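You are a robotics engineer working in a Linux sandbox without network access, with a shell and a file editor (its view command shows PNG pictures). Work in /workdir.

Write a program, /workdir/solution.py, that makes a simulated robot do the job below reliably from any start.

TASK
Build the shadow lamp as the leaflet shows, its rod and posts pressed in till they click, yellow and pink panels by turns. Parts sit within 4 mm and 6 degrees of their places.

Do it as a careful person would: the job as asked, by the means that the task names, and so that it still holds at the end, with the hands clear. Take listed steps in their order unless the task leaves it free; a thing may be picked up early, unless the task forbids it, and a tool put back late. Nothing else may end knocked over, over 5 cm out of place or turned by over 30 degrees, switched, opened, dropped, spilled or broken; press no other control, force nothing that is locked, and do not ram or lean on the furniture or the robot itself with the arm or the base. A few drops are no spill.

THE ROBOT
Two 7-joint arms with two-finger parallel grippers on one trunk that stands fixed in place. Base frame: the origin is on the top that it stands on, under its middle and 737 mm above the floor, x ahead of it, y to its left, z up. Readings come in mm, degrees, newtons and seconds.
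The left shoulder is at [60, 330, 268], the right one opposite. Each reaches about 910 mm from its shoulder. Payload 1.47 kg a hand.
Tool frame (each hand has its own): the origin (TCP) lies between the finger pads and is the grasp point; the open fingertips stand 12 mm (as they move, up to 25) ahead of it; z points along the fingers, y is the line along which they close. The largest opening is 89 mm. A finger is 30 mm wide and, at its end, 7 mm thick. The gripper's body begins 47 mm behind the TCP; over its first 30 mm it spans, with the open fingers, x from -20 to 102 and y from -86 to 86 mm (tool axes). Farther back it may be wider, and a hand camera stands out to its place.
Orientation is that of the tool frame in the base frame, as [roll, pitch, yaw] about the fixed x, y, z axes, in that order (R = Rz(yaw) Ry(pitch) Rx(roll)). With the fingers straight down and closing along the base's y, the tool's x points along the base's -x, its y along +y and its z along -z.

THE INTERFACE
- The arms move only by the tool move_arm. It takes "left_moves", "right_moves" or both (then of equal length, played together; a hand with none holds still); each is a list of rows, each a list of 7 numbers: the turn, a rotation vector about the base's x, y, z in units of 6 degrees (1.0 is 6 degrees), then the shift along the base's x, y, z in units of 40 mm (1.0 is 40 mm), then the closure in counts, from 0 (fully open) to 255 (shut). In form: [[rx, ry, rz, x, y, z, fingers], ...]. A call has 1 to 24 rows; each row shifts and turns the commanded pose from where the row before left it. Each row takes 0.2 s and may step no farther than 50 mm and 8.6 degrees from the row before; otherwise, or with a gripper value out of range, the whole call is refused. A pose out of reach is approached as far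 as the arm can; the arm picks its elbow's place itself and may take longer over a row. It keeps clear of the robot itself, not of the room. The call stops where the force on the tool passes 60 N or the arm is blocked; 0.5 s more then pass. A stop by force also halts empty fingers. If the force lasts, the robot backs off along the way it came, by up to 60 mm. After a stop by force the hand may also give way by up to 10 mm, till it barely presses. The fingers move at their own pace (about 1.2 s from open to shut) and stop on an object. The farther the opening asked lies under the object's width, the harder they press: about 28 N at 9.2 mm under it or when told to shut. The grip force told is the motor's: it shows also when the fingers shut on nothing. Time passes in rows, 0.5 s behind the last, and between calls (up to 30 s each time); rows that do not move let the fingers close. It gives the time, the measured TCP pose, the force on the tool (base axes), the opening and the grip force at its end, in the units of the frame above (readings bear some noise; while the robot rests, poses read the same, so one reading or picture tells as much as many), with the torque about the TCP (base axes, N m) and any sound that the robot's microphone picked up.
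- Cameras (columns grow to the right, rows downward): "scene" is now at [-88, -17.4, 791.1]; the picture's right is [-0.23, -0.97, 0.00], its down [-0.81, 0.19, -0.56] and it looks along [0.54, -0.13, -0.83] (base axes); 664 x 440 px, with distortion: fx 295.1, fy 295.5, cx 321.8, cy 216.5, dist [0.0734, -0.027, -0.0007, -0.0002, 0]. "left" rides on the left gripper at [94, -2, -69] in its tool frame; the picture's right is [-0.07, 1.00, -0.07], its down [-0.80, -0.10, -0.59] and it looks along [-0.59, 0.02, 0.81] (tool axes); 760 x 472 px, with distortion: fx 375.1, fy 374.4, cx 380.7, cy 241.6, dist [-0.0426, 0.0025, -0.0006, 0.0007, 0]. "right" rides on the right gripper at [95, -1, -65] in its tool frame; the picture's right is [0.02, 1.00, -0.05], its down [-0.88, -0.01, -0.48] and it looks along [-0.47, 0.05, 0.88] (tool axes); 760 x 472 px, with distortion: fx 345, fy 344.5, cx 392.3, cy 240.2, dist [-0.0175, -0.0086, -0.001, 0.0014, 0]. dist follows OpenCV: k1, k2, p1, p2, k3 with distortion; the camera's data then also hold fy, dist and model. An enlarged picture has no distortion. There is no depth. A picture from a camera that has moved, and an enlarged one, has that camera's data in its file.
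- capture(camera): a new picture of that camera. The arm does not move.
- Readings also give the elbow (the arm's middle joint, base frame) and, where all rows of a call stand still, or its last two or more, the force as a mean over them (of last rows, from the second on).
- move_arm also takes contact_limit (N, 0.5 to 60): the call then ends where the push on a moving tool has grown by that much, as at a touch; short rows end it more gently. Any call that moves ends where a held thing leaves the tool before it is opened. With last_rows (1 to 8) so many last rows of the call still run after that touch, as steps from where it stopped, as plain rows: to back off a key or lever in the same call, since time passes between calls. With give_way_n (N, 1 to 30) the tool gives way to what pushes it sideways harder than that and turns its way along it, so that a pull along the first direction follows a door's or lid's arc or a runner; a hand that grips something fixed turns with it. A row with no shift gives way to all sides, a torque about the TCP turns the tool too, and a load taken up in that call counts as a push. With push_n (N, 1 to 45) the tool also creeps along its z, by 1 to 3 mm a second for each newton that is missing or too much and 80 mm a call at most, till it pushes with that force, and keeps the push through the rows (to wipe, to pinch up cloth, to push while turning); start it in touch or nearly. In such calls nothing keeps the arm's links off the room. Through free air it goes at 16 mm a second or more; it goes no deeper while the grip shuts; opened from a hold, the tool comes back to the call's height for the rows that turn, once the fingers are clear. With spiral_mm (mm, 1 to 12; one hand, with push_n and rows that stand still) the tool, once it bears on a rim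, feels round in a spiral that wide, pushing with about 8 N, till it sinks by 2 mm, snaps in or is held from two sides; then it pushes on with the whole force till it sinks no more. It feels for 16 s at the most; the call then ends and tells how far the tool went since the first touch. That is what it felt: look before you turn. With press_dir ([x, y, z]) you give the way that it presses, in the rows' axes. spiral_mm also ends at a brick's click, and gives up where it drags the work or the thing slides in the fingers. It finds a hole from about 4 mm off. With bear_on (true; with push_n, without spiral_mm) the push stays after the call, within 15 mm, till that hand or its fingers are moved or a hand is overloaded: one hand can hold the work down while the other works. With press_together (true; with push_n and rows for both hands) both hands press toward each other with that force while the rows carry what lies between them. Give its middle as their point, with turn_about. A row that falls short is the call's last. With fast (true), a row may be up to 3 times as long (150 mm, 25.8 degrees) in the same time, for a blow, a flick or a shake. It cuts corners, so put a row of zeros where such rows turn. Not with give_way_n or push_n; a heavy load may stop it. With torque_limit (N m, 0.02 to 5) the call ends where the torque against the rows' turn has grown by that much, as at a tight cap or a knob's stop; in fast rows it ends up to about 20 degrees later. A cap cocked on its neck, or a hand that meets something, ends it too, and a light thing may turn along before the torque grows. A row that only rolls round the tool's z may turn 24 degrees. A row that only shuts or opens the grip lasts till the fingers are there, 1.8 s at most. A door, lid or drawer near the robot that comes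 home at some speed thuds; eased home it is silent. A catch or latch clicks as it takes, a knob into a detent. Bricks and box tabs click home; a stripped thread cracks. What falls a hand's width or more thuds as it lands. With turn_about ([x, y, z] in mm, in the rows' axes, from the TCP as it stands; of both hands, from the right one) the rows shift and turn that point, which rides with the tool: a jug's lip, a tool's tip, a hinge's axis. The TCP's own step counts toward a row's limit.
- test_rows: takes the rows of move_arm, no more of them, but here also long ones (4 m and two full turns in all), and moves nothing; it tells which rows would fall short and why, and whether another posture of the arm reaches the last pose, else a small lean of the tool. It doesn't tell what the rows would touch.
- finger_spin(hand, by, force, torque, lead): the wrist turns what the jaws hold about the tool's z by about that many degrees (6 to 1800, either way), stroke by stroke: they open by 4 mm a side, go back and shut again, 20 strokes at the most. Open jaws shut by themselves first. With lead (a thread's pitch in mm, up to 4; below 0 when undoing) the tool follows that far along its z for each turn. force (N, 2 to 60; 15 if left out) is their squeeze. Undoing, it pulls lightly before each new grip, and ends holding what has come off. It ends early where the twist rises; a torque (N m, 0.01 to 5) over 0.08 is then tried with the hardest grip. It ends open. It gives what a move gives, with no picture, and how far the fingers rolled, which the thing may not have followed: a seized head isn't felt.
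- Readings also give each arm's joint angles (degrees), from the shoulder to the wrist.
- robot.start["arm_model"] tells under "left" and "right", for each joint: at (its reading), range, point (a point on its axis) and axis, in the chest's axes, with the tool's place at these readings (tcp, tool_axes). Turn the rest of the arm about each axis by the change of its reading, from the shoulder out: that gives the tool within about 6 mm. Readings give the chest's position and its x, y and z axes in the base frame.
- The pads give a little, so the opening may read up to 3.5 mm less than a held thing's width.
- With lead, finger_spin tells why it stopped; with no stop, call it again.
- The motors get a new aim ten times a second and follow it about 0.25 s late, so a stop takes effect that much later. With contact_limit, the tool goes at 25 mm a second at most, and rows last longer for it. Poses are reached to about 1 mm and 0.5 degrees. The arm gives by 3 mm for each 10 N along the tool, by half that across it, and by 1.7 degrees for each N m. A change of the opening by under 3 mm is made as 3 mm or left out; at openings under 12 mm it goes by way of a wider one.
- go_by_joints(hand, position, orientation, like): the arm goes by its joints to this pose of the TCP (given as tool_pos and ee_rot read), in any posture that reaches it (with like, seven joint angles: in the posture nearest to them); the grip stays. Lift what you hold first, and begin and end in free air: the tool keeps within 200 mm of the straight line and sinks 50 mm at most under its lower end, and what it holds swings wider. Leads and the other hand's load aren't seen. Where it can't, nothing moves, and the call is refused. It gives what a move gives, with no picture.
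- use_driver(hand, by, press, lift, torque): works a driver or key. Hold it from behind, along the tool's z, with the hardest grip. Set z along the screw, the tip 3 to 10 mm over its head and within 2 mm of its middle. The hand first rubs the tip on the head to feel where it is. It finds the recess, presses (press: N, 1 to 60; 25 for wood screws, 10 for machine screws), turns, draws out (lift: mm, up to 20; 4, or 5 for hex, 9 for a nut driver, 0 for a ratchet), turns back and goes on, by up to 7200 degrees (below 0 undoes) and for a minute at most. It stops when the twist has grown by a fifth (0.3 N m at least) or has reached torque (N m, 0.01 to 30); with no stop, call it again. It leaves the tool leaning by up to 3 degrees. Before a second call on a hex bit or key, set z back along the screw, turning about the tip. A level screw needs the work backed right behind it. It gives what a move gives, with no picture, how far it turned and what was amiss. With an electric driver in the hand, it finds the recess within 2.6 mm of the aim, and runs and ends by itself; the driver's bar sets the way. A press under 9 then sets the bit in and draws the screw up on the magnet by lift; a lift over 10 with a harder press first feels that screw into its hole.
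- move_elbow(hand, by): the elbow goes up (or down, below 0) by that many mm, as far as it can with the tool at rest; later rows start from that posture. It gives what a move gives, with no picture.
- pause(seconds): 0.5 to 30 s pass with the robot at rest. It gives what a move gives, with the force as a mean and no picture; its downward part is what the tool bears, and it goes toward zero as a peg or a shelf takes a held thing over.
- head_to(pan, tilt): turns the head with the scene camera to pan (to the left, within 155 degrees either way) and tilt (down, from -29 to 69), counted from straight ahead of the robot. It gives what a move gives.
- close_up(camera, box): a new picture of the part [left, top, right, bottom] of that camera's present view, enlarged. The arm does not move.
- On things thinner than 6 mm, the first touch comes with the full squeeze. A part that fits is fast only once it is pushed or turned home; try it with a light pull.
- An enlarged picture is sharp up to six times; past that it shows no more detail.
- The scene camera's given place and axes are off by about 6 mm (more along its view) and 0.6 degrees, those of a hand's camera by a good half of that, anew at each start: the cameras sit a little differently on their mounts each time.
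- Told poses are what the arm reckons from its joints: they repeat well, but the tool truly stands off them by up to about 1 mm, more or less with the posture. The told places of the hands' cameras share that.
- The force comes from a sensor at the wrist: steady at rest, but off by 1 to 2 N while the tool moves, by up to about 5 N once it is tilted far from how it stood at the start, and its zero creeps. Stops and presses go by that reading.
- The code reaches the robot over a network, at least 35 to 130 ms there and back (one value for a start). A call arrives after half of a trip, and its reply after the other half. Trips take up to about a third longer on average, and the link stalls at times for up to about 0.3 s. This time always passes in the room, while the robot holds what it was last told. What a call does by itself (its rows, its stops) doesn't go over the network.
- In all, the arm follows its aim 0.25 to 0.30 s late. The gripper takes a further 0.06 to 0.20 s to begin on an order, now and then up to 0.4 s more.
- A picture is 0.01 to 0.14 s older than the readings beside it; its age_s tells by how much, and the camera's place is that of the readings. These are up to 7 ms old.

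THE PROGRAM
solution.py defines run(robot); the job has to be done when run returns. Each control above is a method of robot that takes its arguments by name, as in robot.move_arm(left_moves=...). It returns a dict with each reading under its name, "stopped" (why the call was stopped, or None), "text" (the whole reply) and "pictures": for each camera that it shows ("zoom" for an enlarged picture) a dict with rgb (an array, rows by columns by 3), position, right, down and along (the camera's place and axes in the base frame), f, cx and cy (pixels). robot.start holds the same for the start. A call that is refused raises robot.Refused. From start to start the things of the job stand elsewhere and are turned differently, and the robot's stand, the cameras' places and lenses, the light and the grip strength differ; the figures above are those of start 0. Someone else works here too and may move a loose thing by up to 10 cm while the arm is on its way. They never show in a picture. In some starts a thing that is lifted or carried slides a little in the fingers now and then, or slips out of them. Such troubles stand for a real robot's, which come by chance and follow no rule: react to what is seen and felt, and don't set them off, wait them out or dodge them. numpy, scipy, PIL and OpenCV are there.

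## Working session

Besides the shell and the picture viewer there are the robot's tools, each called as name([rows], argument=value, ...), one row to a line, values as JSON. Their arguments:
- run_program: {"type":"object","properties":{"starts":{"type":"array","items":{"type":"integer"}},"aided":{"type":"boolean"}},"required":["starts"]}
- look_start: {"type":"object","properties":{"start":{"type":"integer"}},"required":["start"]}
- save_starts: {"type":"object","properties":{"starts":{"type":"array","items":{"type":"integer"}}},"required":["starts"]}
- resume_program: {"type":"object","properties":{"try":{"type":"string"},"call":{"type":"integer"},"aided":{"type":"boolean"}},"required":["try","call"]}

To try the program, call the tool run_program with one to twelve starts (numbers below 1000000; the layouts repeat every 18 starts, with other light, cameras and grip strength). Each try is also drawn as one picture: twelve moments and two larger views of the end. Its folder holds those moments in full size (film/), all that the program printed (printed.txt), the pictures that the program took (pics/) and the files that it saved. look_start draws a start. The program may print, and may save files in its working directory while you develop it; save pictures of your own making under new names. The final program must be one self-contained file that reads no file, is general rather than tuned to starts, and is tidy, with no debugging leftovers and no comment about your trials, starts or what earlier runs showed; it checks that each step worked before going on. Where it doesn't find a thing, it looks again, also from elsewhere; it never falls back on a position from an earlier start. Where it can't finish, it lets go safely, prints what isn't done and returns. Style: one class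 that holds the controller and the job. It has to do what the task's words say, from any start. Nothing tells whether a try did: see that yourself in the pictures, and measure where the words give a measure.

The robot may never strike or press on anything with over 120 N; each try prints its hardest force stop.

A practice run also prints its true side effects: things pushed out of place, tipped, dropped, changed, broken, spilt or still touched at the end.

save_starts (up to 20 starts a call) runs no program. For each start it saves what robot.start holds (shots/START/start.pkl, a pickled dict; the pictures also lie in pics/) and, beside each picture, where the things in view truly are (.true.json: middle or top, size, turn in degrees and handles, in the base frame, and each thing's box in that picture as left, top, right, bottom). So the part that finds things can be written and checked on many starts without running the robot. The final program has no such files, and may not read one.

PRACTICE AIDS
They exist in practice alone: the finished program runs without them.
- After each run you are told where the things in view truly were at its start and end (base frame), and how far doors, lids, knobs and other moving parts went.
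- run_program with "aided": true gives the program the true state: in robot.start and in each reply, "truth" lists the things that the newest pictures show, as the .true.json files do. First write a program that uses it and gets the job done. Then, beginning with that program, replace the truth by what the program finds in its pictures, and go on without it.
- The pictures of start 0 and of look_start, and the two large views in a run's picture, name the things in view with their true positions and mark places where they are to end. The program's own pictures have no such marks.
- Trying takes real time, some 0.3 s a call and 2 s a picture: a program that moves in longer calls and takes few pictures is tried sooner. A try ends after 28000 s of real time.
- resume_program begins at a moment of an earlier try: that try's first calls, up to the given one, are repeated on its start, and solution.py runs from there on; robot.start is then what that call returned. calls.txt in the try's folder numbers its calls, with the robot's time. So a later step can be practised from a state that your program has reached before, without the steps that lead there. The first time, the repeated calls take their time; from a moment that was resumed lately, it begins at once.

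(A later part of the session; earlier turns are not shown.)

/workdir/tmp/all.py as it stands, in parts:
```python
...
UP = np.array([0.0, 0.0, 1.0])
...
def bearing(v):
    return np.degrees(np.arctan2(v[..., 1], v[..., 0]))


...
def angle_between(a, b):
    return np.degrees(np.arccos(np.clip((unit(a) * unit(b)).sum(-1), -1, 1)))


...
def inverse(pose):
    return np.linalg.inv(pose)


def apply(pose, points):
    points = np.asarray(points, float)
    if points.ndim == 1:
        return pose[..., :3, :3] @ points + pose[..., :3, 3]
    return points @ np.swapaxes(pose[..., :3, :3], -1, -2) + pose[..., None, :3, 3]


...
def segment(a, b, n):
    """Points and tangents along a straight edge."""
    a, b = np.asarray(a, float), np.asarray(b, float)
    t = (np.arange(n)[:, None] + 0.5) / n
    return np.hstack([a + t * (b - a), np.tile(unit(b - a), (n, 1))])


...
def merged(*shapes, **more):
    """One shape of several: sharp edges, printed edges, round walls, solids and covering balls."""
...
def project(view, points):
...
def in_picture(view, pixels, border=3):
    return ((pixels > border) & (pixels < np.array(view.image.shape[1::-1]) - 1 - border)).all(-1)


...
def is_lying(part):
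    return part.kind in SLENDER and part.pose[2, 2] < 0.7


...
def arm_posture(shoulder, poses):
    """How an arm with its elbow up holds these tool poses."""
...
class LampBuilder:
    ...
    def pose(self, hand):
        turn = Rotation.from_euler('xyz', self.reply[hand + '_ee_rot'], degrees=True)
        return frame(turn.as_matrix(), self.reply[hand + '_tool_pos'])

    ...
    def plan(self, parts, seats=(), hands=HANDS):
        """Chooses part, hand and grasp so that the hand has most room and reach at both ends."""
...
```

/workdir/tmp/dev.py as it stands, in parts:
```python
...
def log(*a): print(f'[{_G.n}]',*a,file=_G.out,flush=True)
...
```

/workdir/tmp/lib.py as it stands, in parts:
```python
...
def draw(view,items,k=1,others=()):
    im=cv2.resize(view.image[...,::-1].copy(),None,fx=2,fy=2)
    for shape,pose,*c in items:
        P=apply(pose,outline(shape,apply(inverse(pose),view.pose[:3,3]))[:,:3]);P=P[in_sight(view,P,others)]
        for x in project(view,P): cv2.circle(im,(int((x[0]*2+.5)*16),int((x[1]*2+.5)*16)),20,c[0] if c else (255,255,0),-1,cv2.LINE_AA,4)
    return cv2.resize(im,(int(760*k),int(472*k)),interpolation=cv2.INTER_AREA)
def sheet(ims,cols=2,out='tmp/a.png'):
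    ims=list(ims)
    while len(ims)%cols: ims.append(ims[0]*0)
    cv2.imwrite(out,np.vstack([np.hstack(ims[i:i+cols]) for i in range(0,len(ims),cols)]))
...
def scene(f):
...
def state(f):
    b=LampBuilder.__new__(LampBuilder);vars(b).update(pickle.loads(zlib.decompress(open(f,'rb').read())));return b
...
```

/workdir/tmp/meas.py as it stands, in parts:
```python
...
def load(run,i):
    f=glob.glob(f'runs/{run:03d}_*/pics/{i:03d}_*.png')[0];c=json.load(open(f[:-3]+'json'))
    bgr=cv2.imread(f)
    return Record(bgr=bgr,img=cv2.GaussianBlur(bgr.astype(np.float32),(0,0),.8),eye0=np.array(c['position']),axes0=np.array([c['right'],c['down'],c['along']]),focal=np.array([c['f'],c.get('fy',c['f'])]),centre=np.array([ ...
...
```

resume_program(try="019_start7", call=621, aided=true)

```text
start 7: the program ran to its end; ended at 883 s after 65 calls; force stops 0; side effects: sl panel4 is still touched; shadow lantern leaflet is still touched; picture: runs/020_start7/film.png
truly, at the start (base frame, mm): white light ring middle [465.0, -112.0, 22.0], turned -106.0 degrees; shadow drum middle [552.0, -13.0, 55.0], turned -123.0 degrees; yellow lamp panel middle [474.0, 275.0, 81.0], turned -147.0 degrees; pink lamp panel middle [574.0, 185.0, 81.0], turned -144.0 degrees; yellow lamp panel middle [628.0, 150.0, 81.0], turned -134.0 degrees; pink lamp panel middle [557.0, 337.0, 81.0], turned -142.0 degrees; yellow lamp panel middle [695.0, 205.0, 81.0], turned -139.0 degrees; pink lamp panel middle [651.0, 250.0, 81.0], turned -130.0 degrees; lamp roof middle [158.0, -110.0, 39.0], turned 96.0 degrees; brass pivot rod middle [349.0, -61.0, 72.0], turned -42.0 degrees; bamboo post middle [253.0, -261.0, 92.0], turned 135.0 degrees; bamboo post middle [326.0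, -184.0, 92.0], turned 52.0 degrees; bamboo post middle [371.0, -167.0, 92.0], turned -172.0 degrees; bamboo post middle [225.0, -231.0, 92.0], turned 80.0 degrees; bamboo post middle [292.0, -151.0, 92.0], turned -114.0 degrees; bamboo post middle [352.0, -109.0, 92.0], turned -38.0 degrees
truly, at the end (base frame, mm): white light ring middle [408.0, 72.0, 45.0], turned -153.0 degrees; shadow drum middle [408.0, 72.0, 117.0], turned -106.0 degrees; yellow lamp panel middle [429.0, 135.0, 93.0], turned 163.0 degrees; pink lamp panel middle [574.0, 185.0, 81.0], turned -144.0 degrees; yellow lamp panel middle [454.0, 23.0, 93.0], turned -137.0 degrees; pink lamp panel middle [557.0, 337.0, 81.0], turned -142.0 degrees; yellow lamp panel middle [735.0, 165.0, 35.0], turned -139.0 degrees; pink lamp panel middle [651.0, 250.0, 81.0], turned -130.0 degrees; lamp roof middle [158.0, -110.0, 39.0], turned 96.0 degrees; bamboo post middle [352.0, 20.0, 104.0], turned 149.0 degrees; bamboo post middle [425.0, -3.0, 104.0], turned 67.0 degrees; bamboo post middle [465.0, 124.0, 104.0], turned -157.0 degrees; bamboo post middle [392.0, 147.0, 104.0], turned 140.0 degrees; bamboo post middle [482.0, 49.0, 104.0], turned -98.0 degrees; bamboo post middle [335.0, 95.0, 104.0], turned -20.0 degrees; yellow t-shirt middle [689.0, 475.0, 35.0], its own corners (two of the hem, then the upper outer ends) [[746.0, 531.0, 5.0], [697.0, 477.0, 5.0], [587.0, 516.0, 4.0], [781.0, 453.0, 4.0]], the middle of its top edge [611.0, 436.0, 8.0], 21% lying open
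es not have enough dimensions (has 0, gufunc core with signature (n?,k),(k,m?)->(n?,m?) requires 1)

built 11 fails 0 real 1178
```

```bash
cd /workdir && grep -v "  at.*w 1[0-9]" runs/020_start7/log.txt | grep -v '^ *[~^]' | cut -c1-170 | tail -28 | grep -v "File\|^    "; tail -7 runs/020_start7/log.txt | head -3; head -3 runs/020_start7/calls.txt | cut -c1-100; python tmp/sheet.py 20_7 3 500 668-680 'film/11*'
```

```text
[665]   sits drum True [-0.3 -0.2 -0.  -0.5  0.3 -1.4]
[665]   sits yellow panel True [-0.2  0.3  0.3 -0.1 -0.2 -0.8]
[665]   sits yellow panel True [-0.2 -0.2 -0.7  0.2 -0.3 -1. ]
[676] INSPECT yellow panel 0.66 [0.81, 0.81, 0.81, 0.43, 0.43] True [734.1 165.3  25.7] est-true [1.1 0.3 0.7] tilt 104.9/105
[676] found roo63@159,-109 pin58@560,336 pin58@576,184 pin55@653,249 yel66@689,216L holders 11
[676] PLAN yellow panel SIDE [689.2 215.9  43.7] left tilt 3 spin -36 gap 40.0 reach 35 cost 29 t=863 real=1152
[678]   at [728.8 171.  140.7] err [ 0.1 -0.   0.  -0.2  0.6  1.2] J [ 10  48   5  62  -2  67 -34] w 64.8
[679]   fit sight_part panel sup 0.79 n 154 strain 1.4 d [-0.2 -0.4 -0.1 -0.9  0.5 -1.5] est-true [ 0.2  0.7 -0.4] tilt 104.4/105
[686]   ev stopped in row 3 (left hand): the arm was blocked (upper arm on something outside); the commanded pose is now  | None
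[686] Traceback (most recent call last):
ValueError: matmul: Input operand 1 does not have enough dimensions (has 0, gufunc core with signature (n?,k),(k,m?)->(n?,m?) requires 1)

    return self.send(hand, steps_along(path + path[-1:] * rest), **limits)
           ~~~~~~~~~^^^^^^^^^^^^^^^^^^^^^^^^^^^^^^^^^^^^^^^^^^^^^^^^^^^^^^
  File "solution.py", line 1805, in send
1 1.6 s move_arm
2 6.0 s go_by_joints
3 7.0 s move_arm
7
```

View /workdir/tmp/a.png

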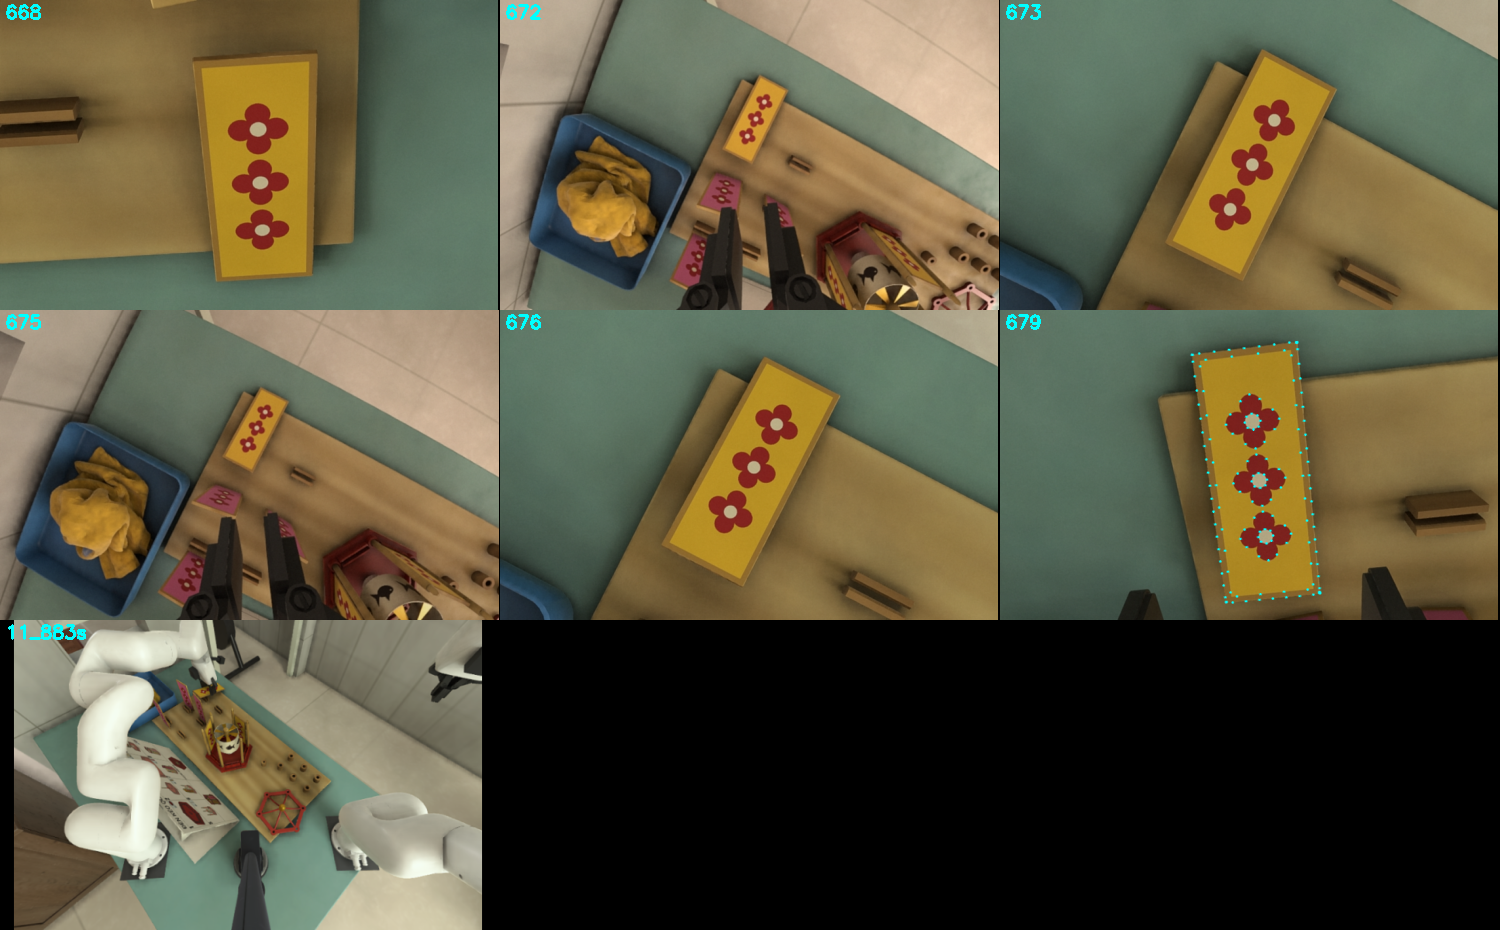

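```bash
cd /workdir && cat > tmp/t13.py <<'E'
exec(open('/workdir/tmp/lib.py').read())
for s,c,a in ((4,(220,239,126),87),(6,(238,238,131),45),(9,(219,229,131),50),(11,(227,216,127),87),(14,(201,197,129),51),(8,(201,222,132),49),(16,(212,231,129),45)):
    b=state(sorted(glob.glob(f'runs/018_start{s}/state*.pkl'))[0]);print(s,apply(inverse(b.board),c),round(a-bearing(b.board[:3,0])))
b=state('runs/020_start7/state676.pkl');c=b.plan([p for p in b.loose if is_lying(p)]);sh=b.shoulder['left'];a=arm_posture(sh,c.part.pose@c.grasp)
print(cKDTree(b.leaflet[:,:3]).query(sh+np.multiply.outer([.5,.6,.75,.9],a.elbow))[0],angle_between(a.elbow,UP)-10)
b,V,T=scene('runs/019_start7/log.pkl')
import re
for f in glob.glob('shots/*/pics/*.true.json'):
    for t in json.load(open(f))['things']:
        if 'leaf' in t['name']: print(f,t)
V=sorted(V,key=lambda v:-in_picture(v,project(v,apply(b.board,[[x,276,z] for x in(-200,0,200) for z in (250,150)]))).sum())[:2]
sh=merged(edges=np.vstack([segment([-205,276,250],[205,276,250],30)]+[segment([x,185,-12],[x,276,250],20) for x in(-205,205)]))
cam=state('runs/020_start7/state676.pkl').camera['scene'];cam.image=cv2.resize(cv2.imread('runs/019_start7/film/11_830s.png')[...,::-1],(664,440))
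sheet([draw(v,[(sh,b.board)],.7) for v in V+[cam]],3)
E
python tmp/t13.py | cut -c1-250 | head -12
```

```text
4 [ 26.76 265.98 122.44] 1
6 [-29.97 275.77 122.78] 3
9 [ 43.6 283.5 121.3] 2
11 [ 22.18 273.75 121.15] 3
14 [ 22.89 274.62 120.83] 1
8 [-22.66 280.47 119.79] 1
16 [-14.   293.22 122.58] -1
[ 79.55  80.15  94.34 119.68] 54.469598945674264
shots/28/pics/000_scene.true.json {'name': 'leaflet', 'centre': [551.0, 278.0, 106.0], 'size': [420.0, 193.0, 265.0], 'yaw': 92.0, 'tilt': 106, 'foot_top_z': [-41.0, 253.0], 'box': [142, 76, 310, 202]}
shots/28/pics/000_right.true.json {'name': 'leaflet', 'centre': [551.0, 278.0, 106.0], 'size': [420.0, 193.0, 265.0], 'yaw': 92.0, 'tilt': 106, 'foot_top_z': [-41.0, 253.0], 'box': [528, 124, 767, 448]}
shots/28/pics/000_left.true.json {'name': 'leaflet', 'centre': [551.0, 278.0, 106.0], 'size': [420.0, 193.0, 265.0], 'yaw': 92.0, 'tilt': 106, 'foot_top_z': [-41.0, 253.0], 'box': [228, 110, 719, 476]}
```

View /workdir/tmp/a.png

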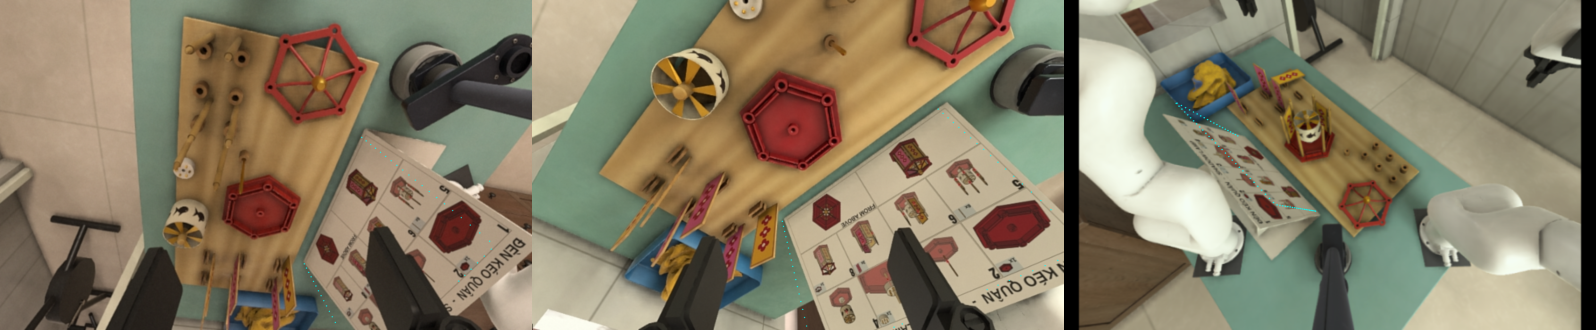

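```bash
cd /workdir && python -c "
import cv2,numpy as np,glob
a=cv2.imread(sorted(glob.glob('runs/020_start7/film/*'))[-1]);print(a.shape)
b=cv2.imread('runs/020_start7/film.png');h,w=a.shape[:2]
c=cv2.imread(sorted(glob.glob('runs/019_start7/film/*'))[0])
f=lambda a:cv2.resize(a[int(h*.2):,:int(w*.55)],(460,440),interpolation=cv2.INTER_CUBIC)
cv2.imwrite('tmp/a.png',np.hstack([f(a),f(c)]))"; python -c "
import pickle;s=pickle.load(open('shots/7/start.pkl','rb'));m=s['arm_model']['left'];print(m['point'][:5],m['axis'][:4],m['at'],s['chest position'])"
```

```text
(400, 640, 3)
[[60.0, 330.0, 0.0], [60.0, 330.0, 0.0], [-7.0, 419.4, 270.9], [32.8, 391.0, 290.1], [310.7, 177.4, 311.2]] [[0.0, 0.0, -1.0], [0.8002, 0.5998, 0.0], [0.2287, -0.305, -0.9245], [0.6111, 0.7842, -0.1076]] [53.15, -22.41, -16.4, 120.87, -6.28, 80.73, -141.05] [-0.2, 0.0, 268.0]
```

View /workdir/tmp/a.png

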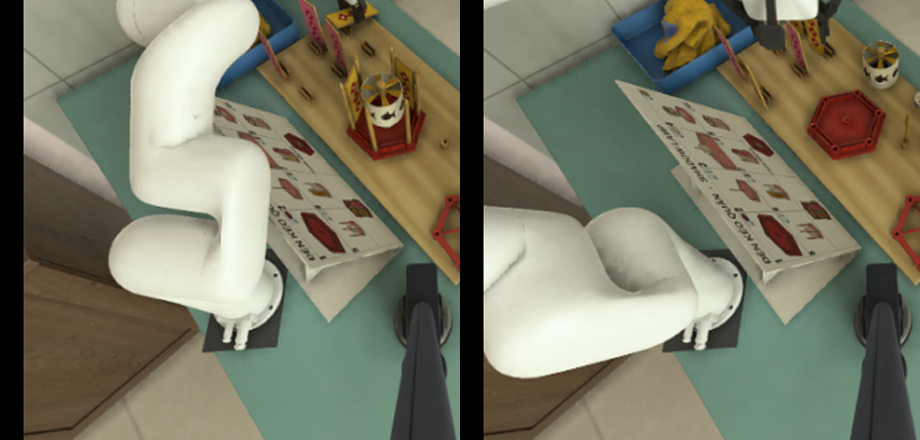

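```bash
cd /workdir && ls && wc -l src/*.py tmp/dev.py && cat tmp/mk.sh && cat tmp/ed.py && cat tmp/dev.py
```

```text
__pycache__
bak
pics
runs
shots
solution.py
src
start0
tmp
  152 src/a_geo.py
  147 src/b_shapes.py
  460 src/c_vision.py
  127 src/d_robot.py
  248 src/m_control.py
  126 src/n_survey.py
  432 src/p_job.py
  133 tmp/dev.py
 1825 total
#!/bin/bash
# mk.sh            -> dev build ; mk.sh final ; mk.sh RUNDIR CALL -> resume build
cd /workdir
cat src/[a-y]_*.py > solution.py
if [ "$1" != final ]; then cat tmp/dev.py >> solution.py; fi
if [ -n "$2" ]; then python -c "
import base64;print('_CALL=${3:-$2};_REC=${3:-0};_STATE=',base64.b85encode(open('runs/$1/state$2.pkl','rb').read()))" >> solution.py; fi
python -m py_compile solution.py && echo built
class Ed:
    def __init__(s,f): s.f=f if '/' in f else __import__('glob').glob(f'/workdir/src/{f}_*.py')[0];s.s=open(s.f).read()
    def rep(s,a,b):
        assert s.s.count(a)==1,(s.s.count(a),a)
        s.s=s.s.replace(a,b);return s.save()
    def span(s,a,z,b):
        assert s.s.count(a)==1,(s.s.count(a),a)
        i=s.s.index(a);j=s.s.index(z,i+1) if z else len(s.s);s.s=s.s[:i]+b+s.s[j:];return s.save()
    def save(s): open(s.f,'w').write(s.s);return s


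# ======================= development hooks (not part of the final program)
import pickle,time,sys,traceback,base64,zlib
np.set_printoptions(suppress=True,precision=1,linewidth=200)
_T0=time.time();_G=Record(n=0,b=None,out=open('log.txt','w'),truth=None,pic=0)
def log(*a): print(f'[{_G.n}]',*a,file=_G.out,flush=True)
class _Proxy:
    def __init__(s,r): s.r=r;s.start=r.start;s.Refused=r.Refused
    def __getattr__(s,k):
        def call(**kw):
            _G.n+=1
            try: o=getattr(s.r,k)(**kw)
            except s.Refused as e: log('REFUSED',k,e);raise
            if (o.get('stopped') and 'as much as was asked' not in o['stopped']) or o.get('heard'): log('  ev',str(o.get('stopped'))[:110],'|',o.get('heard'))
            _watch(o)
            if k in('capture','close_up'): _G.truth=o.get('truth');_G.pic=_G.n
            return o
        return call
def _things(T): return [] if not T else T['things'] if isinstance(T,dict) else T
def _watch(o):
    b=_G.b;T=_things(o.get('truth'))
    if not T or b is None or not getattr(b,'busy',None) or b.busy+'_tool_pos' not in o: return
    tool=frame(Rotation.from_euler('xyz',o[b.busy+'_ee_rot'],degrees=True).as_matrix(),o[b.busy+'_tool_pos'])
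    _G.hist.append((_G.n,o['time_s'],b.busy,tool,o[b.busy+'_grip_width'],b.load and b.load.kind,[(t['name'],t['centre'],t.get('tilt')) for t in T if 'centre' in t]))
    if b.load:
        c=apply(tool@b.load.held,UP*b.load.shape.edges[:,2].max()/2);T=[t for t in T if b.load.kind in t['name']]
        if not T: return
        t=min(T,key=lambda t:np.linalg.norm(c-t['centre']));rel=apply(inverse(tool),t['centre'])
        if np.linalg.norm(c-t['centre'])>45: return
        if _G.rel is not None and np.linalg.norm(rel-_G.rel)>2.5: log('  SLID',b.load.kind,rel-_G.rel,'tilt',t['tilt']);_G.rel=None
        if _G.rel is None: _G.rel=rel
    else: _G.rel=None
_G.rel=None;_G.hist=[]
def _six(T): return np.r_[turn_vector(T[:3,:3]),T[:3,3]]
def _true(shape,pose):
    T=_G.truth
    if not T: return ''
    T=T['things'] if isinstance(T,dict) else T
    kind=[k for k,s in _G.b.shapes.items() if s is shape]
    T=[t for t in T if kind and kind[0] in t['name']]
    if not T: return ''
    c=apply(pose,UP*(shape.edges[:,2].max()+5.7*(kind[0]=='ring'))/2);t=min(T,key=lambda t:np.linalg.norm(c-t['centre']))
    return f"est-true {c-t['centre']} tilt {angle_between(pose[:3,2],UP):.1f}/{t['tilt']}"
_fit=fit
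def fit(shape,pose,views,leeway,reaches,others=(),**kw):
    r=_fit(shape,pose,views,leeway,reaches,others,**kw);f=sys._getframe(1)
    while f.f_code.co_name in('<genexpr>','best'): f=f.f_back
    who=f.f_code.co_name
    if who not in('calibrate','candidates','fit_in_hand','refit','find_workplace'): _note(who,r,shape,pose,views,leeway,reaches,others,kw)
    return r
_refit=refit
def refit(shape,pose,views,leeway,others,anchor=None):
    r=_refit(shape,pose,views,leeway,others,anchor);f=sys._getframe(1)
    while f.f_code.co_name in('<genexpr>','best','fit_lamp'): f=f.f_back
    if f.f_code.co_name=='inspect': _G.insp.append(r.support)
    if f.f_code.co_name not in('sits','inspect','hold_out'): _note(f.f_code.co_name,r,shape,pose,views,leeway,None,others,{})
    return r
_fih=fit_in_hand
def fit_in_hand(shape,tool,held,views,others):
    r=_fih(shape,tool,held,views,others);_note('hand',r,shape,tool@held,views,None,None,others,dict(anchor=tool@frame(place=UP*12)));return r
def _note(who,r,shape,pose,views,leeway,reaches,others,kw):
    if 1:
        A=kw.get('anchor');kind=[k for k,s in _G.b.shapes.items() if s is shape]
        d=_six(inverse(A)@r.pose@inverse(pose)@A) if A is not None else np.r_[turn_vector(r.pose[:3,:3]@pose[:3,:3].T),(r.pose-pose)[:3,3]]
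        log('  fit',who,*kind,f'sup {r.support:.2f} n {r.count} strain {r.strain:.1f} d',d,_true(shape,r.pose))
        for v in views:
            P=apply(r.pose,outline(shape,apply(inverse(r.pose),v.pose[:3,3]))[:,:3]);P=P[in_sight(v,P,others)]
            _G.marks.setdefault(getattr(v,'n',0),[]).append(np.float32(project(v,P)))
        _G.fits.append(dict(n=_G.n,who=who,kind=kind,size=_G.b.size,pose=pose,views=[getattr(v,'n',0) for v in views],leeway=leeway,reaches=reaches,others=[(o.kind,o.pose) for o in others],kw=kw,out=r.pose,truth=_G.truth))
_G.marks={};_G.fits=[];_G.views={}
class Dev(LampBuilder):
    def look(s,hand,*a,**k):
        v=super().look(hand,*a,**k);v.n=_G.n;v.truth=_things(_G.truth);_G.views[v.n]=Record(**{**vars(v),'image':None,'blurred':{},'tool':s.pose(s.busy or 'left')});return v
    def calibrate(s,hand,target):
        b,v=super().calibrate(hand,target);c=s.correction[hand];s.info[hand]=(b,c);log('cal',hand,b.pose[:3,3],round(b.size,4),round(b.support,2),_six(c).round(2).tolist());return b,v
    def correct_camera(s,n,by,V):
        super().correct_camera(n,by,V)
        if n=='scene': log('cal scene',_six(by))
    def find_parts(s,views):
        V=[Record(**{**vars(v),'blurred':{}}) for v in views]
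        pickle.dump(dict(V=V,info=s.info,base=s.base.pose,board=s.board,size=s.size,built=[(p.kind,p.seat) for p in s.built],leaflet=s.leaflet),open('log.pkl' if not len(s.leaflet) else f'survey{_G.n}.pkl','wb'))
        super().find_parts(views);log('found',' '.join(f'{p.name[:3]}{p.support*100:.0f}@{p.pose[0,3]:.0f},{p.pose[1,3]:.0f}'+('L' if p.pose[2,2]<.9 else '') for p in s.loose),'holders',len(s.holders))
    def dump(s):
        st={k:v for k,v in vars(s).items() if k not in('robot','reply')};st['camera']={h:Record(**{**vars(c),'blurred':{},'image':c.image*0}) for h,c in s.camera.items()}
        open(f'state{_G.n}.pkl','wb').write(zlib.compress(pickle.dumps(st)))
    def build_one(s,*a): s.dump();return super().build_one(*a)
    def recover(s): s.dump();log('RECOVER');return super().recover()
    def pick(s,c):
        h,p=c.hand,c.part;a=p.pose@c.grasp;sh=s.shoulder[h]
        log('PLAN',p.name,'SIDE'*by_its_sides(p),p.pose[:3,3],h,f'tilt {90-angle_between(a[:3,0],UP):.0f} spin {arm_posture(sh,a).spin:.0f} gap {hand_gap(a[None],p.rule.opening,s.obstacles(p))[0]:.1f} reach {reach_margin(sh,a):.0f} cost {c.cost:.0f} t={s.reply["time_s"]:.0f} real={time.time()-_T0:.0f}')
        super().pick(c)
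    def set_down(s,h,p,a): super().set_down(h,p,a);log('SETDOWN',p.name,p.pose[:3,3])
    def sits(s,p,V):
        r=super().sits(p,V);log('  sits',p.name,r,_six(inverse(s.base.pose@p.seat)@p.pose));return r
    def inspect(s,p):
        a=p.support;n=len(s.loose);_G.insp=[];super().inspect(p);log('INSPECT',p.name,f'{a:.2f}',np.round(_G.insp,2).tolist(),len(s.loose)>n,middle_of(p),_true(p.shape,p.pose))
    def choose_seat(s,h,p,seats):
        super().choose_seat(h,p,seats);a=s.tool_for(p,UP*HANDLING[p.kind].drop);sh=s.shoulder[h]
        log(f'  seat spin {arm_posture(sh,a).spin:.0f} gap {hand_gap(a[None],HANDLING[p.kind].opening,s.obstacles(p))[0]:.1f} reach {reach_margin(sh,a):.0f}')
    def require(s,c,t,*a):
        if not c: log('FAIL',t)
        super().require(c,t,*a)
    def travel(s,hand,goal,*a,**k):
        try: return super().travel(hand,goal,*a,**k)
        finally:
            if s.loose or s.built: log('  at',goal[:3,3],'err',_six(inverse(goal)@s.pose(hand)),'J',np.round(s.reply[hand+'_joint angles']).astype(int),'w',s.width(hand))
    def send(s,hand,steps,**k):
        ok=super().send(hand,steps,**k);f=sys._getframe(1)
        if f.f_code.co_name=='move': f=f.f_back
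        who=f.f_code.co_name;p=s.load
        if who in('lower','set_down') or (who=='press' and len(steps)==1 and (s.clicked or s.force(hand)[2]>30)) or (not ok):
            rel=(inverse(s.base.pose@p.seat)@s.pose(hand)@p.held)[:3,3] if p and hasattr(p,'seat') else s.pose(hand)[:3,3]
            log('   ',who,rel,'F',s.force(hand),'w',s.width(hand),'' if ok else 'STOP')
        return ok
def run(robot):
    r=_Proxy(robot)
    try:
        if '_STATE' in globals():
            b=_G.b=Dev.__new__(Dev);vars(b).update(pickle.loads(zlib.decompress(base64.b85decode(_STATE))));b.robot=r;b.reply=r.start;_G.n=_CALL
            for k,x in dict(giver=None,feet=[],surveys=1).items(): vars(b).setdefault(k,x)
            b.shapes={k:scaled(x,b.size) for k,x in SHAPES.items()}
            for p in b.loose+b.built+b.holders+[b.base]+[b.load]*bool(b.load): p.shape=b.shapes[p.kind];p.rule=(LIFTING if (p.rule.grip==60 if getattr(p,'rule',0) else 0) else HANDLING).get(p.kind)
            if _REC:
                if b.width(b.busy)<1: b.closure[b.busy]=255
                b.recover()
            b.assemble();b.park(b.busy)
        else:
            b=_G.b=Dev(r);b.info={};b.run()
    except Exception:
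        log(traceback.format_exc());print(traceback.format_exc()[-100:])
    pickle.dump(dict(marks=_G.marks,fits=_G.fits,views=_G.views,hist=_G.hist),open('marks.pkl','wb'))
    print('built',len(b.built),'fails',open('log.txt').read().count('FAIL'),'real',round(time.time()-_T0))
```

```bash
cd /workdir && cat src/a_*.py src/b_*.py
```

```text
"""Builds the shadow lamp: rod, light ring, drum, posts, yellow panels, pink panels, roof.

Lengths are in mm and poses are 4 x 4 matrices in the robot's base frame. A part's own frame has
its origin under its middle and z up, as it stands in the lamp.
"""
import itertools
from types import SimpleNamespace as Record

import cv2
import numpy as np
from scipy.spatial import cKDTree
from scipy.spatial.transform import Rotation

HANDS = ('right', 'left')
ORIGIN = np.zeros(3)
UP = np.array([0.0, 0.0, 1.0])
FINGERS_DOWN = np.diag([1.0, -1.0, -1.0])
FACES = 16
FINGERTIP = 23.6


# ---------------------------------------------------------------- geometry

def rotation(vector):
    return Rotation.from_rotvec(vector, degrees=True).as_matrix()


def turn_vector(matrix):
    return Rotation.from_matrix(matrix).as_rotvec(degrees=True)


def about_z(degrees):
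    return rotation(np.multiply.outer(degrees, UP))


def unit(v):
    return v / np.maximum(np.linalg.norm(v, axis=-1, keepdims=True), 1e-12)


def polar(radius, degrees, z=0.0):
    a = np.radians(degrees)
    return np.array([radius * np.cos(a), radius * np.sin(a), z])


def bearing(v):
    return np.degrees(np.arctan2(v[..., 1], v[..., 0]))


def wrap(degrees, period=360.0):
    return (degrees + period / 2) % period - period / 2


def angle_between(a, b):
    return np.degrees(np.arccos(np.clip((unit(a) * unit(b)).sum(-1), -1, 1)))


def swing(a, b):
    """The shortest turn that takes direction a to direction b, as a rotation vector."""
    return unit(np.cross(a, b)) * angle_between(a, b)


def frame(turn=np.eye(3), place=ORIGIN):
    turn, place = np.asarray(turn), np.asarray(place)
    pose = np.zeros(np.broadcast_shapes(turn.shape[:-2], place.shape[:-1]) + (4, 4))
    pose[..., :3, :3], pose[..., :3, 3], pose[..., 3, 3] = turn, place, 1
    return pose


def inverse(pose):
    return np.linalg.inv(pose)


def apply(pose, points):
    points = np.asarray(points, float)
    if points.ndim == 1:
        return pose[..., :3, :3] @ points + pose[..., :3, 3]
    return points @ np.swapaxes(pose[..., :3, :3], -1, -2) + pose[..., None, :3, 3]


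def shifted(pose, by):
    return frame(place=by) @ pose


def raised(pose, by):
    return shifted(pose, UP * by)


def at_least(pose, height):
    return raised(pose, max(0.0, height - pose[2, 3]))


def twist(x):
    """The pose of a turn (degrees, the first three numbers) and a shift (the last three)."""
    x = np.asarray(x, float)
    return frame(rotation(x[..., :3]), x[..., 3:])


def tool_turn(yaw, tilt=0.0):
    """Fingers down with the camera toward yaw, then swung toward the camera's side by tilt."""
    return about_z(yaw) @ rotation(np.multiply.outer(tilt, [0, -1.0, 0])) @ FINGERS_DOWN


def combinations(*values):
    return [v.ravel() for v in np.meshgrid(*[np.asarray(v, float) for v in values], indexing='ij')]


def segment(a, b, n):
    """Points and tangents along a straight edge."""
    a, b = np.asarray(a, float), np.asarray(b, float)
    t = (np.arange(n)[:, None] + 0.5) / n
    return np.hstack([a + t * (b - a), np.tile(unit(b - a), (n, 1))])


def circle(centre, radius, n, turn=np.eye(3)):
    """Points and tangents along a round edge, level unless it is turned."""
    a = np.arange(n) * 2 * np.pi / n
    c, s, o = np.cos(a), np.sin(a), np.zeros(n)
    return np.hstack([centre + radius * np.c_[c, s, o] @ turn.T, np.c_[-s, c, o] @ turn.T])


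def cone(centre, r0, z0, r1, z1, sides=FACES):
    """An upright frustum as half spaces: rows of normal and offset."""
    a = (np.arange(FACES) % sides + 0.5) * 2 * np.pi / sides
    k = np.cos(np.pi / sides)
    out = np.c_[np.cos(a), np.sin(a), np.zeros(FACES)]
    normals = unit(out * (z1 - z0) + UP * k * (r0 - r1))
    offsets = (normals * (centre + out * k * r0 + UP * z0)).sum(1)
    return np.vstack([np.c_[normals, offsets], [0, 0, 1, z1], [0, 0, -1, -z0]])


def block(centre, half, turn=np.eye(3)):
    """A box as half spaces, with as many rows as a frustum has."""
    normals = np.vstack([turn.T, -turn.T])
    return np.c_[normals, normals @ centre + np.tile(half, 2)][np.arange(FACES + 2) % 6]


def solids_at(pose, solids):
    normals = solids[..., :3] @ pose[:3, :3].T
    return np.dstack([normals, solids[..., 3] + normals @ pose[:3, 3]])


def hidden(points, eye, solids, skin=0.25):
    """Which of the points the solids hide from the eye."""
    rays, covered = np.float32(points - eye).T, np.zeros(len(points), bool)
    for solid in solids:
        room = np.float32(solid[:, 3] - skin - solid[:, :3] @ eye)
        closing = np.float32(solid[:, :3]) @ rays / np.copysign(np.abs(room) + 1e-6, room)[:, None]
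        enter, leave = closing[room < 0].min(0, initial=np.inf), closing[room >= 0].max(0, initial=1)
        covered |= enter > leave
    return covered


# ---------------------------------------------------------------- the parts' shapes

COLUMNS = dict(edges=6, prints=6, rounds=5, balls=4)


def merged(*shapes, **more):
    """One shape of several: sharp edges, printed edges, round walls, solids and covering balls."""
    pieces = [vars(s) for s in shapes] + [more]
    shape = Record(**{key: np.vstack([np.reshape(p.get(key, ()), (-1, width)) for p in pieces])
                      for key, width in COLUMNS.items()})
    shape.solids = np.vstack([np.reshape(p.get('solids', ()), (-1, FACES + 2, 4)) for p in pieces])
    return shape


def scaled(shape, s):
    return Record(edges=shape.edges * [s, s, s, 1, 1, 1], prints=shape.prints * [s, s, s, 1, 1, 1],
                  rounds=shape.rounds * [s, s, s, s, 1], solids=shape.solids * [1, 1, 1, s],
                  balls=shape.balls * s)


def placed(shape, pose):
    """An upright shape as it stands at a pose, without its prints."""
    return merged(edges=np.c_[apply(pose, shape.edges[:, :3]), shape.edges[:, 3:] @ pose[:3, :3].T],
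                  rounds=np.c_[apply(pose, shape.rounds[:, :3]), shape.rounds[:, 3:]],
                  solids=solids_at(pose, shape.solids))


def lathe(profile, rims, centre=ORIGIN, n=20):
    """A turned body from its (radius, height) profile; rims lists the corners that show."""
    rounds, solids, balls = [], [], []
    for (r0, z0), (r1, z1) in zip(profile, profile[1:]):
        if z1 > z0:
            solids.append(cone(centre, r0, z0, r1, z1))
            for r, _, z in segment([r0, 0, z0], [r1, 0, z1], int((z1 - z0) / 6) + 2)[:, :3]:
                rounds.append([*centre[:2], z, r, (r1 - r0) / (z1 - z0)])
                if r < 6:
                    balls.append([*centre[:2], z, r])
                else:
                    balls += [[*p[:3], 4] for p in circle(centre + UP * z, r - 3.5, int(r * 0.7))]
    edges = [circle(centre + UP * profile[i][1], profile[i][0], n) for i in rims]
    return merged(edges=edges, rounds=rounds, solids=solids, balls=balls)


def slab(centre, half, turn=np.eye(3), step=7):
    counts = [int(2 * h / step) + 1 for h in half]
    cells = np.transpose(combinations(*[(np.arange(n) + 0.5) / n * 2 - 1 for n in counts]))
    radius = np.linalg.norm(np.divide(half, counts)) * 0.9
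    return merged(solids=block(np.asarray(centre, float), half, turn),
                  balls=np.c_[centre + cells * half @ turn.T, np.full(len(cells), radius)])


def socket(centre, outer, mouth, bore):
    wall = lathe([(outer, 9.4), (outer, 21.7)], [], centre)
    return merged(wall, edges=[circle(centre + UP * z, r, 20)
                               for r, z in ((outer, 23.2), (mouth, 23.2), (bore, 21.7))])


def base_shape():
    pieces = [socket(ORIGIN, 8.66, 4.46, 2.96)]
    for a in range(0, 360, 60):
        turn = about_z(a + 30)
        pieces.append(merged(socket(polar(75, a), 9.45, 6.4, 4.88),
                             edges=segment(polar(92.6, a, 9.4), polar(92.6, a + 60, 9.4), 16)))
        for side in (-1, 1):
            lines = [segment(turn @ [64.95 + side * w, -25, z], turn @ [64.95 + side * w, 25, z], 8)
                     for w, z in ((6.05, 25.1), (2.05, 23.0))]
            pieces.append(merged(slab(turn @ [64.95 + side * 4.05, 0, 11.5], [2, 27, 11.5], turn, 9),
                                 solids=block(turn @ [64.95 + side * 5, 0, 12.5], [1, 27, 12.5], turn),
                                 edges=lines))
    plate = [[*polar(r, a, 3), 6] for r in (25, 50, 76) for a in np.arange(0, 360, 500 / r)]
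    return merged(*pieces, solids=cone(ORIGIN, 92.6, 0, 92.6, 9.4, 6), balls=plate)


def ring_shape():
    return merged(lathe([(20.1, 0), (20.1, 15.4)], [0, 1], n=40), edges=circle(UP * 15.4, 3.55, 20),
                  balls=[[*polar(12.5, a, 18), 3] for a in range(0, 360, 30)])


def drum_shape():
    return merged(lathe([(41.6, 0), (41.6, 68)], [0, 1], n=48),
                  lathe([(8.65, 68), (8.65, 83.4), (6.7, 85.4)], [1]), edges=circle(UP * 68, 40.6, 48))


def panel_shape():
    corners = np.array([[-26.8, 0, 0], [26.8, 0, 0], [26.8, 0, 136.5], [-26.8, 0, 136.5]])
    face, upright = np.array([0, 2.0, 0]), rotation([90, 0, 0])
    edges, prints = [], []
    for a, b in zip(corners, np.roll(corners, 1, axis=0)):
        edges.append(segment(a - face * 0.7, a + face * 0.7, 5))
        inward = 3.4 * unit(np.cross(face, b - a))
        for f in (face, -face):
            edges.append(segment(a + f, b + f, int(np.linalg.norm(b - a) / 7)))
            prints.append(segment(a + f + inward, b + f + inward, int(np.linalg.norm(b - a) / 12)))
    for centre in [f + UP * z for f in (face, -face) for z in (36.95, 68.25, 99.55)]:
        prints.append(circle(centre, 4.1, 8, upright))
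        for k in range(4):
            petal = circle(centre + upright @ polar(8.2, 90 * k), 5.8, 12, upright)
            prints.append(petal[np.array([-2, 0, 2]) + 3 * k])
    return merged(slab(UP * 68.25, [26.8, 2, 68.25], step=6), edges=np.vstack(edges),
                  prints=np.vstack(prints))


def roof_shape():
    pieces = [lathe([(9.3, 27.6), (10.6, 33.5), (10.6, 49), (5.8, 55.8)], [2, 3])]
    for a in range(0, 360, 60):
        corner, turn = polar(75, a), about_z(a + 30)
        spoke = segment(polar(68, a, 7), polar(10, a, 30), 9)[:, :3]
        lines = [segment(turn @ [x, -27, z], turn @ [x, 27, z], 8)
                 for x in (59.45, 70.45) for z in (0, 7.2)]
        pieces.append(merged(lathe([(10.1, 0), (10.1, 7.2)], [1], corner, 14),
                             edges=circle(corner + UP * 7.2, 3.8, 14), balls=np.c_[spoke, [4] * 9]))
        pieces.append(merged(slab(turn @ [64.95, 0, 3.6], [5.5, 35, 3.6], turn, 8), edges=lines))
    return merged(*pieces)


def stand_shape():
    edges = [segment([-19, y, 18], [19, y, 18], 8) for y in (-8.5, -3, 3, 8.5)]
    for x, side in itertools.product((-19, 19), (-1, 1)):
        edges += [segment([x, 3 * side, 18], [x, 8.5 * side, 18], 3), segment([x, 8.5 * side, 2], [x, 8.5 * side, 18], 3)]
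    return merged(slab(UP * 9, [19, 8.5, 9]), edges=np.vstack(edges))


def fingers_shape(opening):
    """The outline of the wide open fingers, as their own hand's camera sees it."""
    w = opening / 2 + 0.35
    lines = [([-15.7, w, -8], [-15.7, w, 8]), ([-11, w, 11.8], [11, w, 11.8]),
             ([15, w + 3, 10.5], [15, w + 6, 10.5]), ([15, w + 6.9, -8], [15, w + 6.9, 8])]
    edges = np.vstack([segment(a, b, 12) for a, b in lines])
    return merged(edges=[edges, edges * [1, -1, 1, 1, -1, 1]])


BOARD = np.array([340, 156])
BOARD_THICKNESS = 12
STICKS = ('rod', 'post')
SLENDER = ('rod', 'post', 'panel')
SHAPES = dict(
    base=base_shape(), ring=ring_shape(), drum=drum_shape(), panel=panel_shape(), roof=roof_shape(),
    stand=stand_shape(), rod=lathe([(2.85, 0), (2.85, 115.1), (1.0, 120.1)], [0, 2], n=14),
    post=lathe([(4.4, 0), (4.8, 1.5), (4.8, 144), (3.3, 144), (3.3, 152.5), (1.2, 157.5)], [0, 2, 5], n=16),
    holder=merged(lathe([(11.9, 0), (11.9, 29.3)], [1]), edges=circle(UP * 29.3, 4.85, 16)))


# How many there are of each kind, and how much of its outline must show for one to count as found.
KIT = dict(base=(1, 0.42), roof=(1, 0.46), drum=(1, 0.42), ring=(1, 0.32), panel=(6, 0.46), post=(6, 0.32),
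           rod=(1, 0.34), holder=(7, 0.26), stand=(6, 0.35))
```

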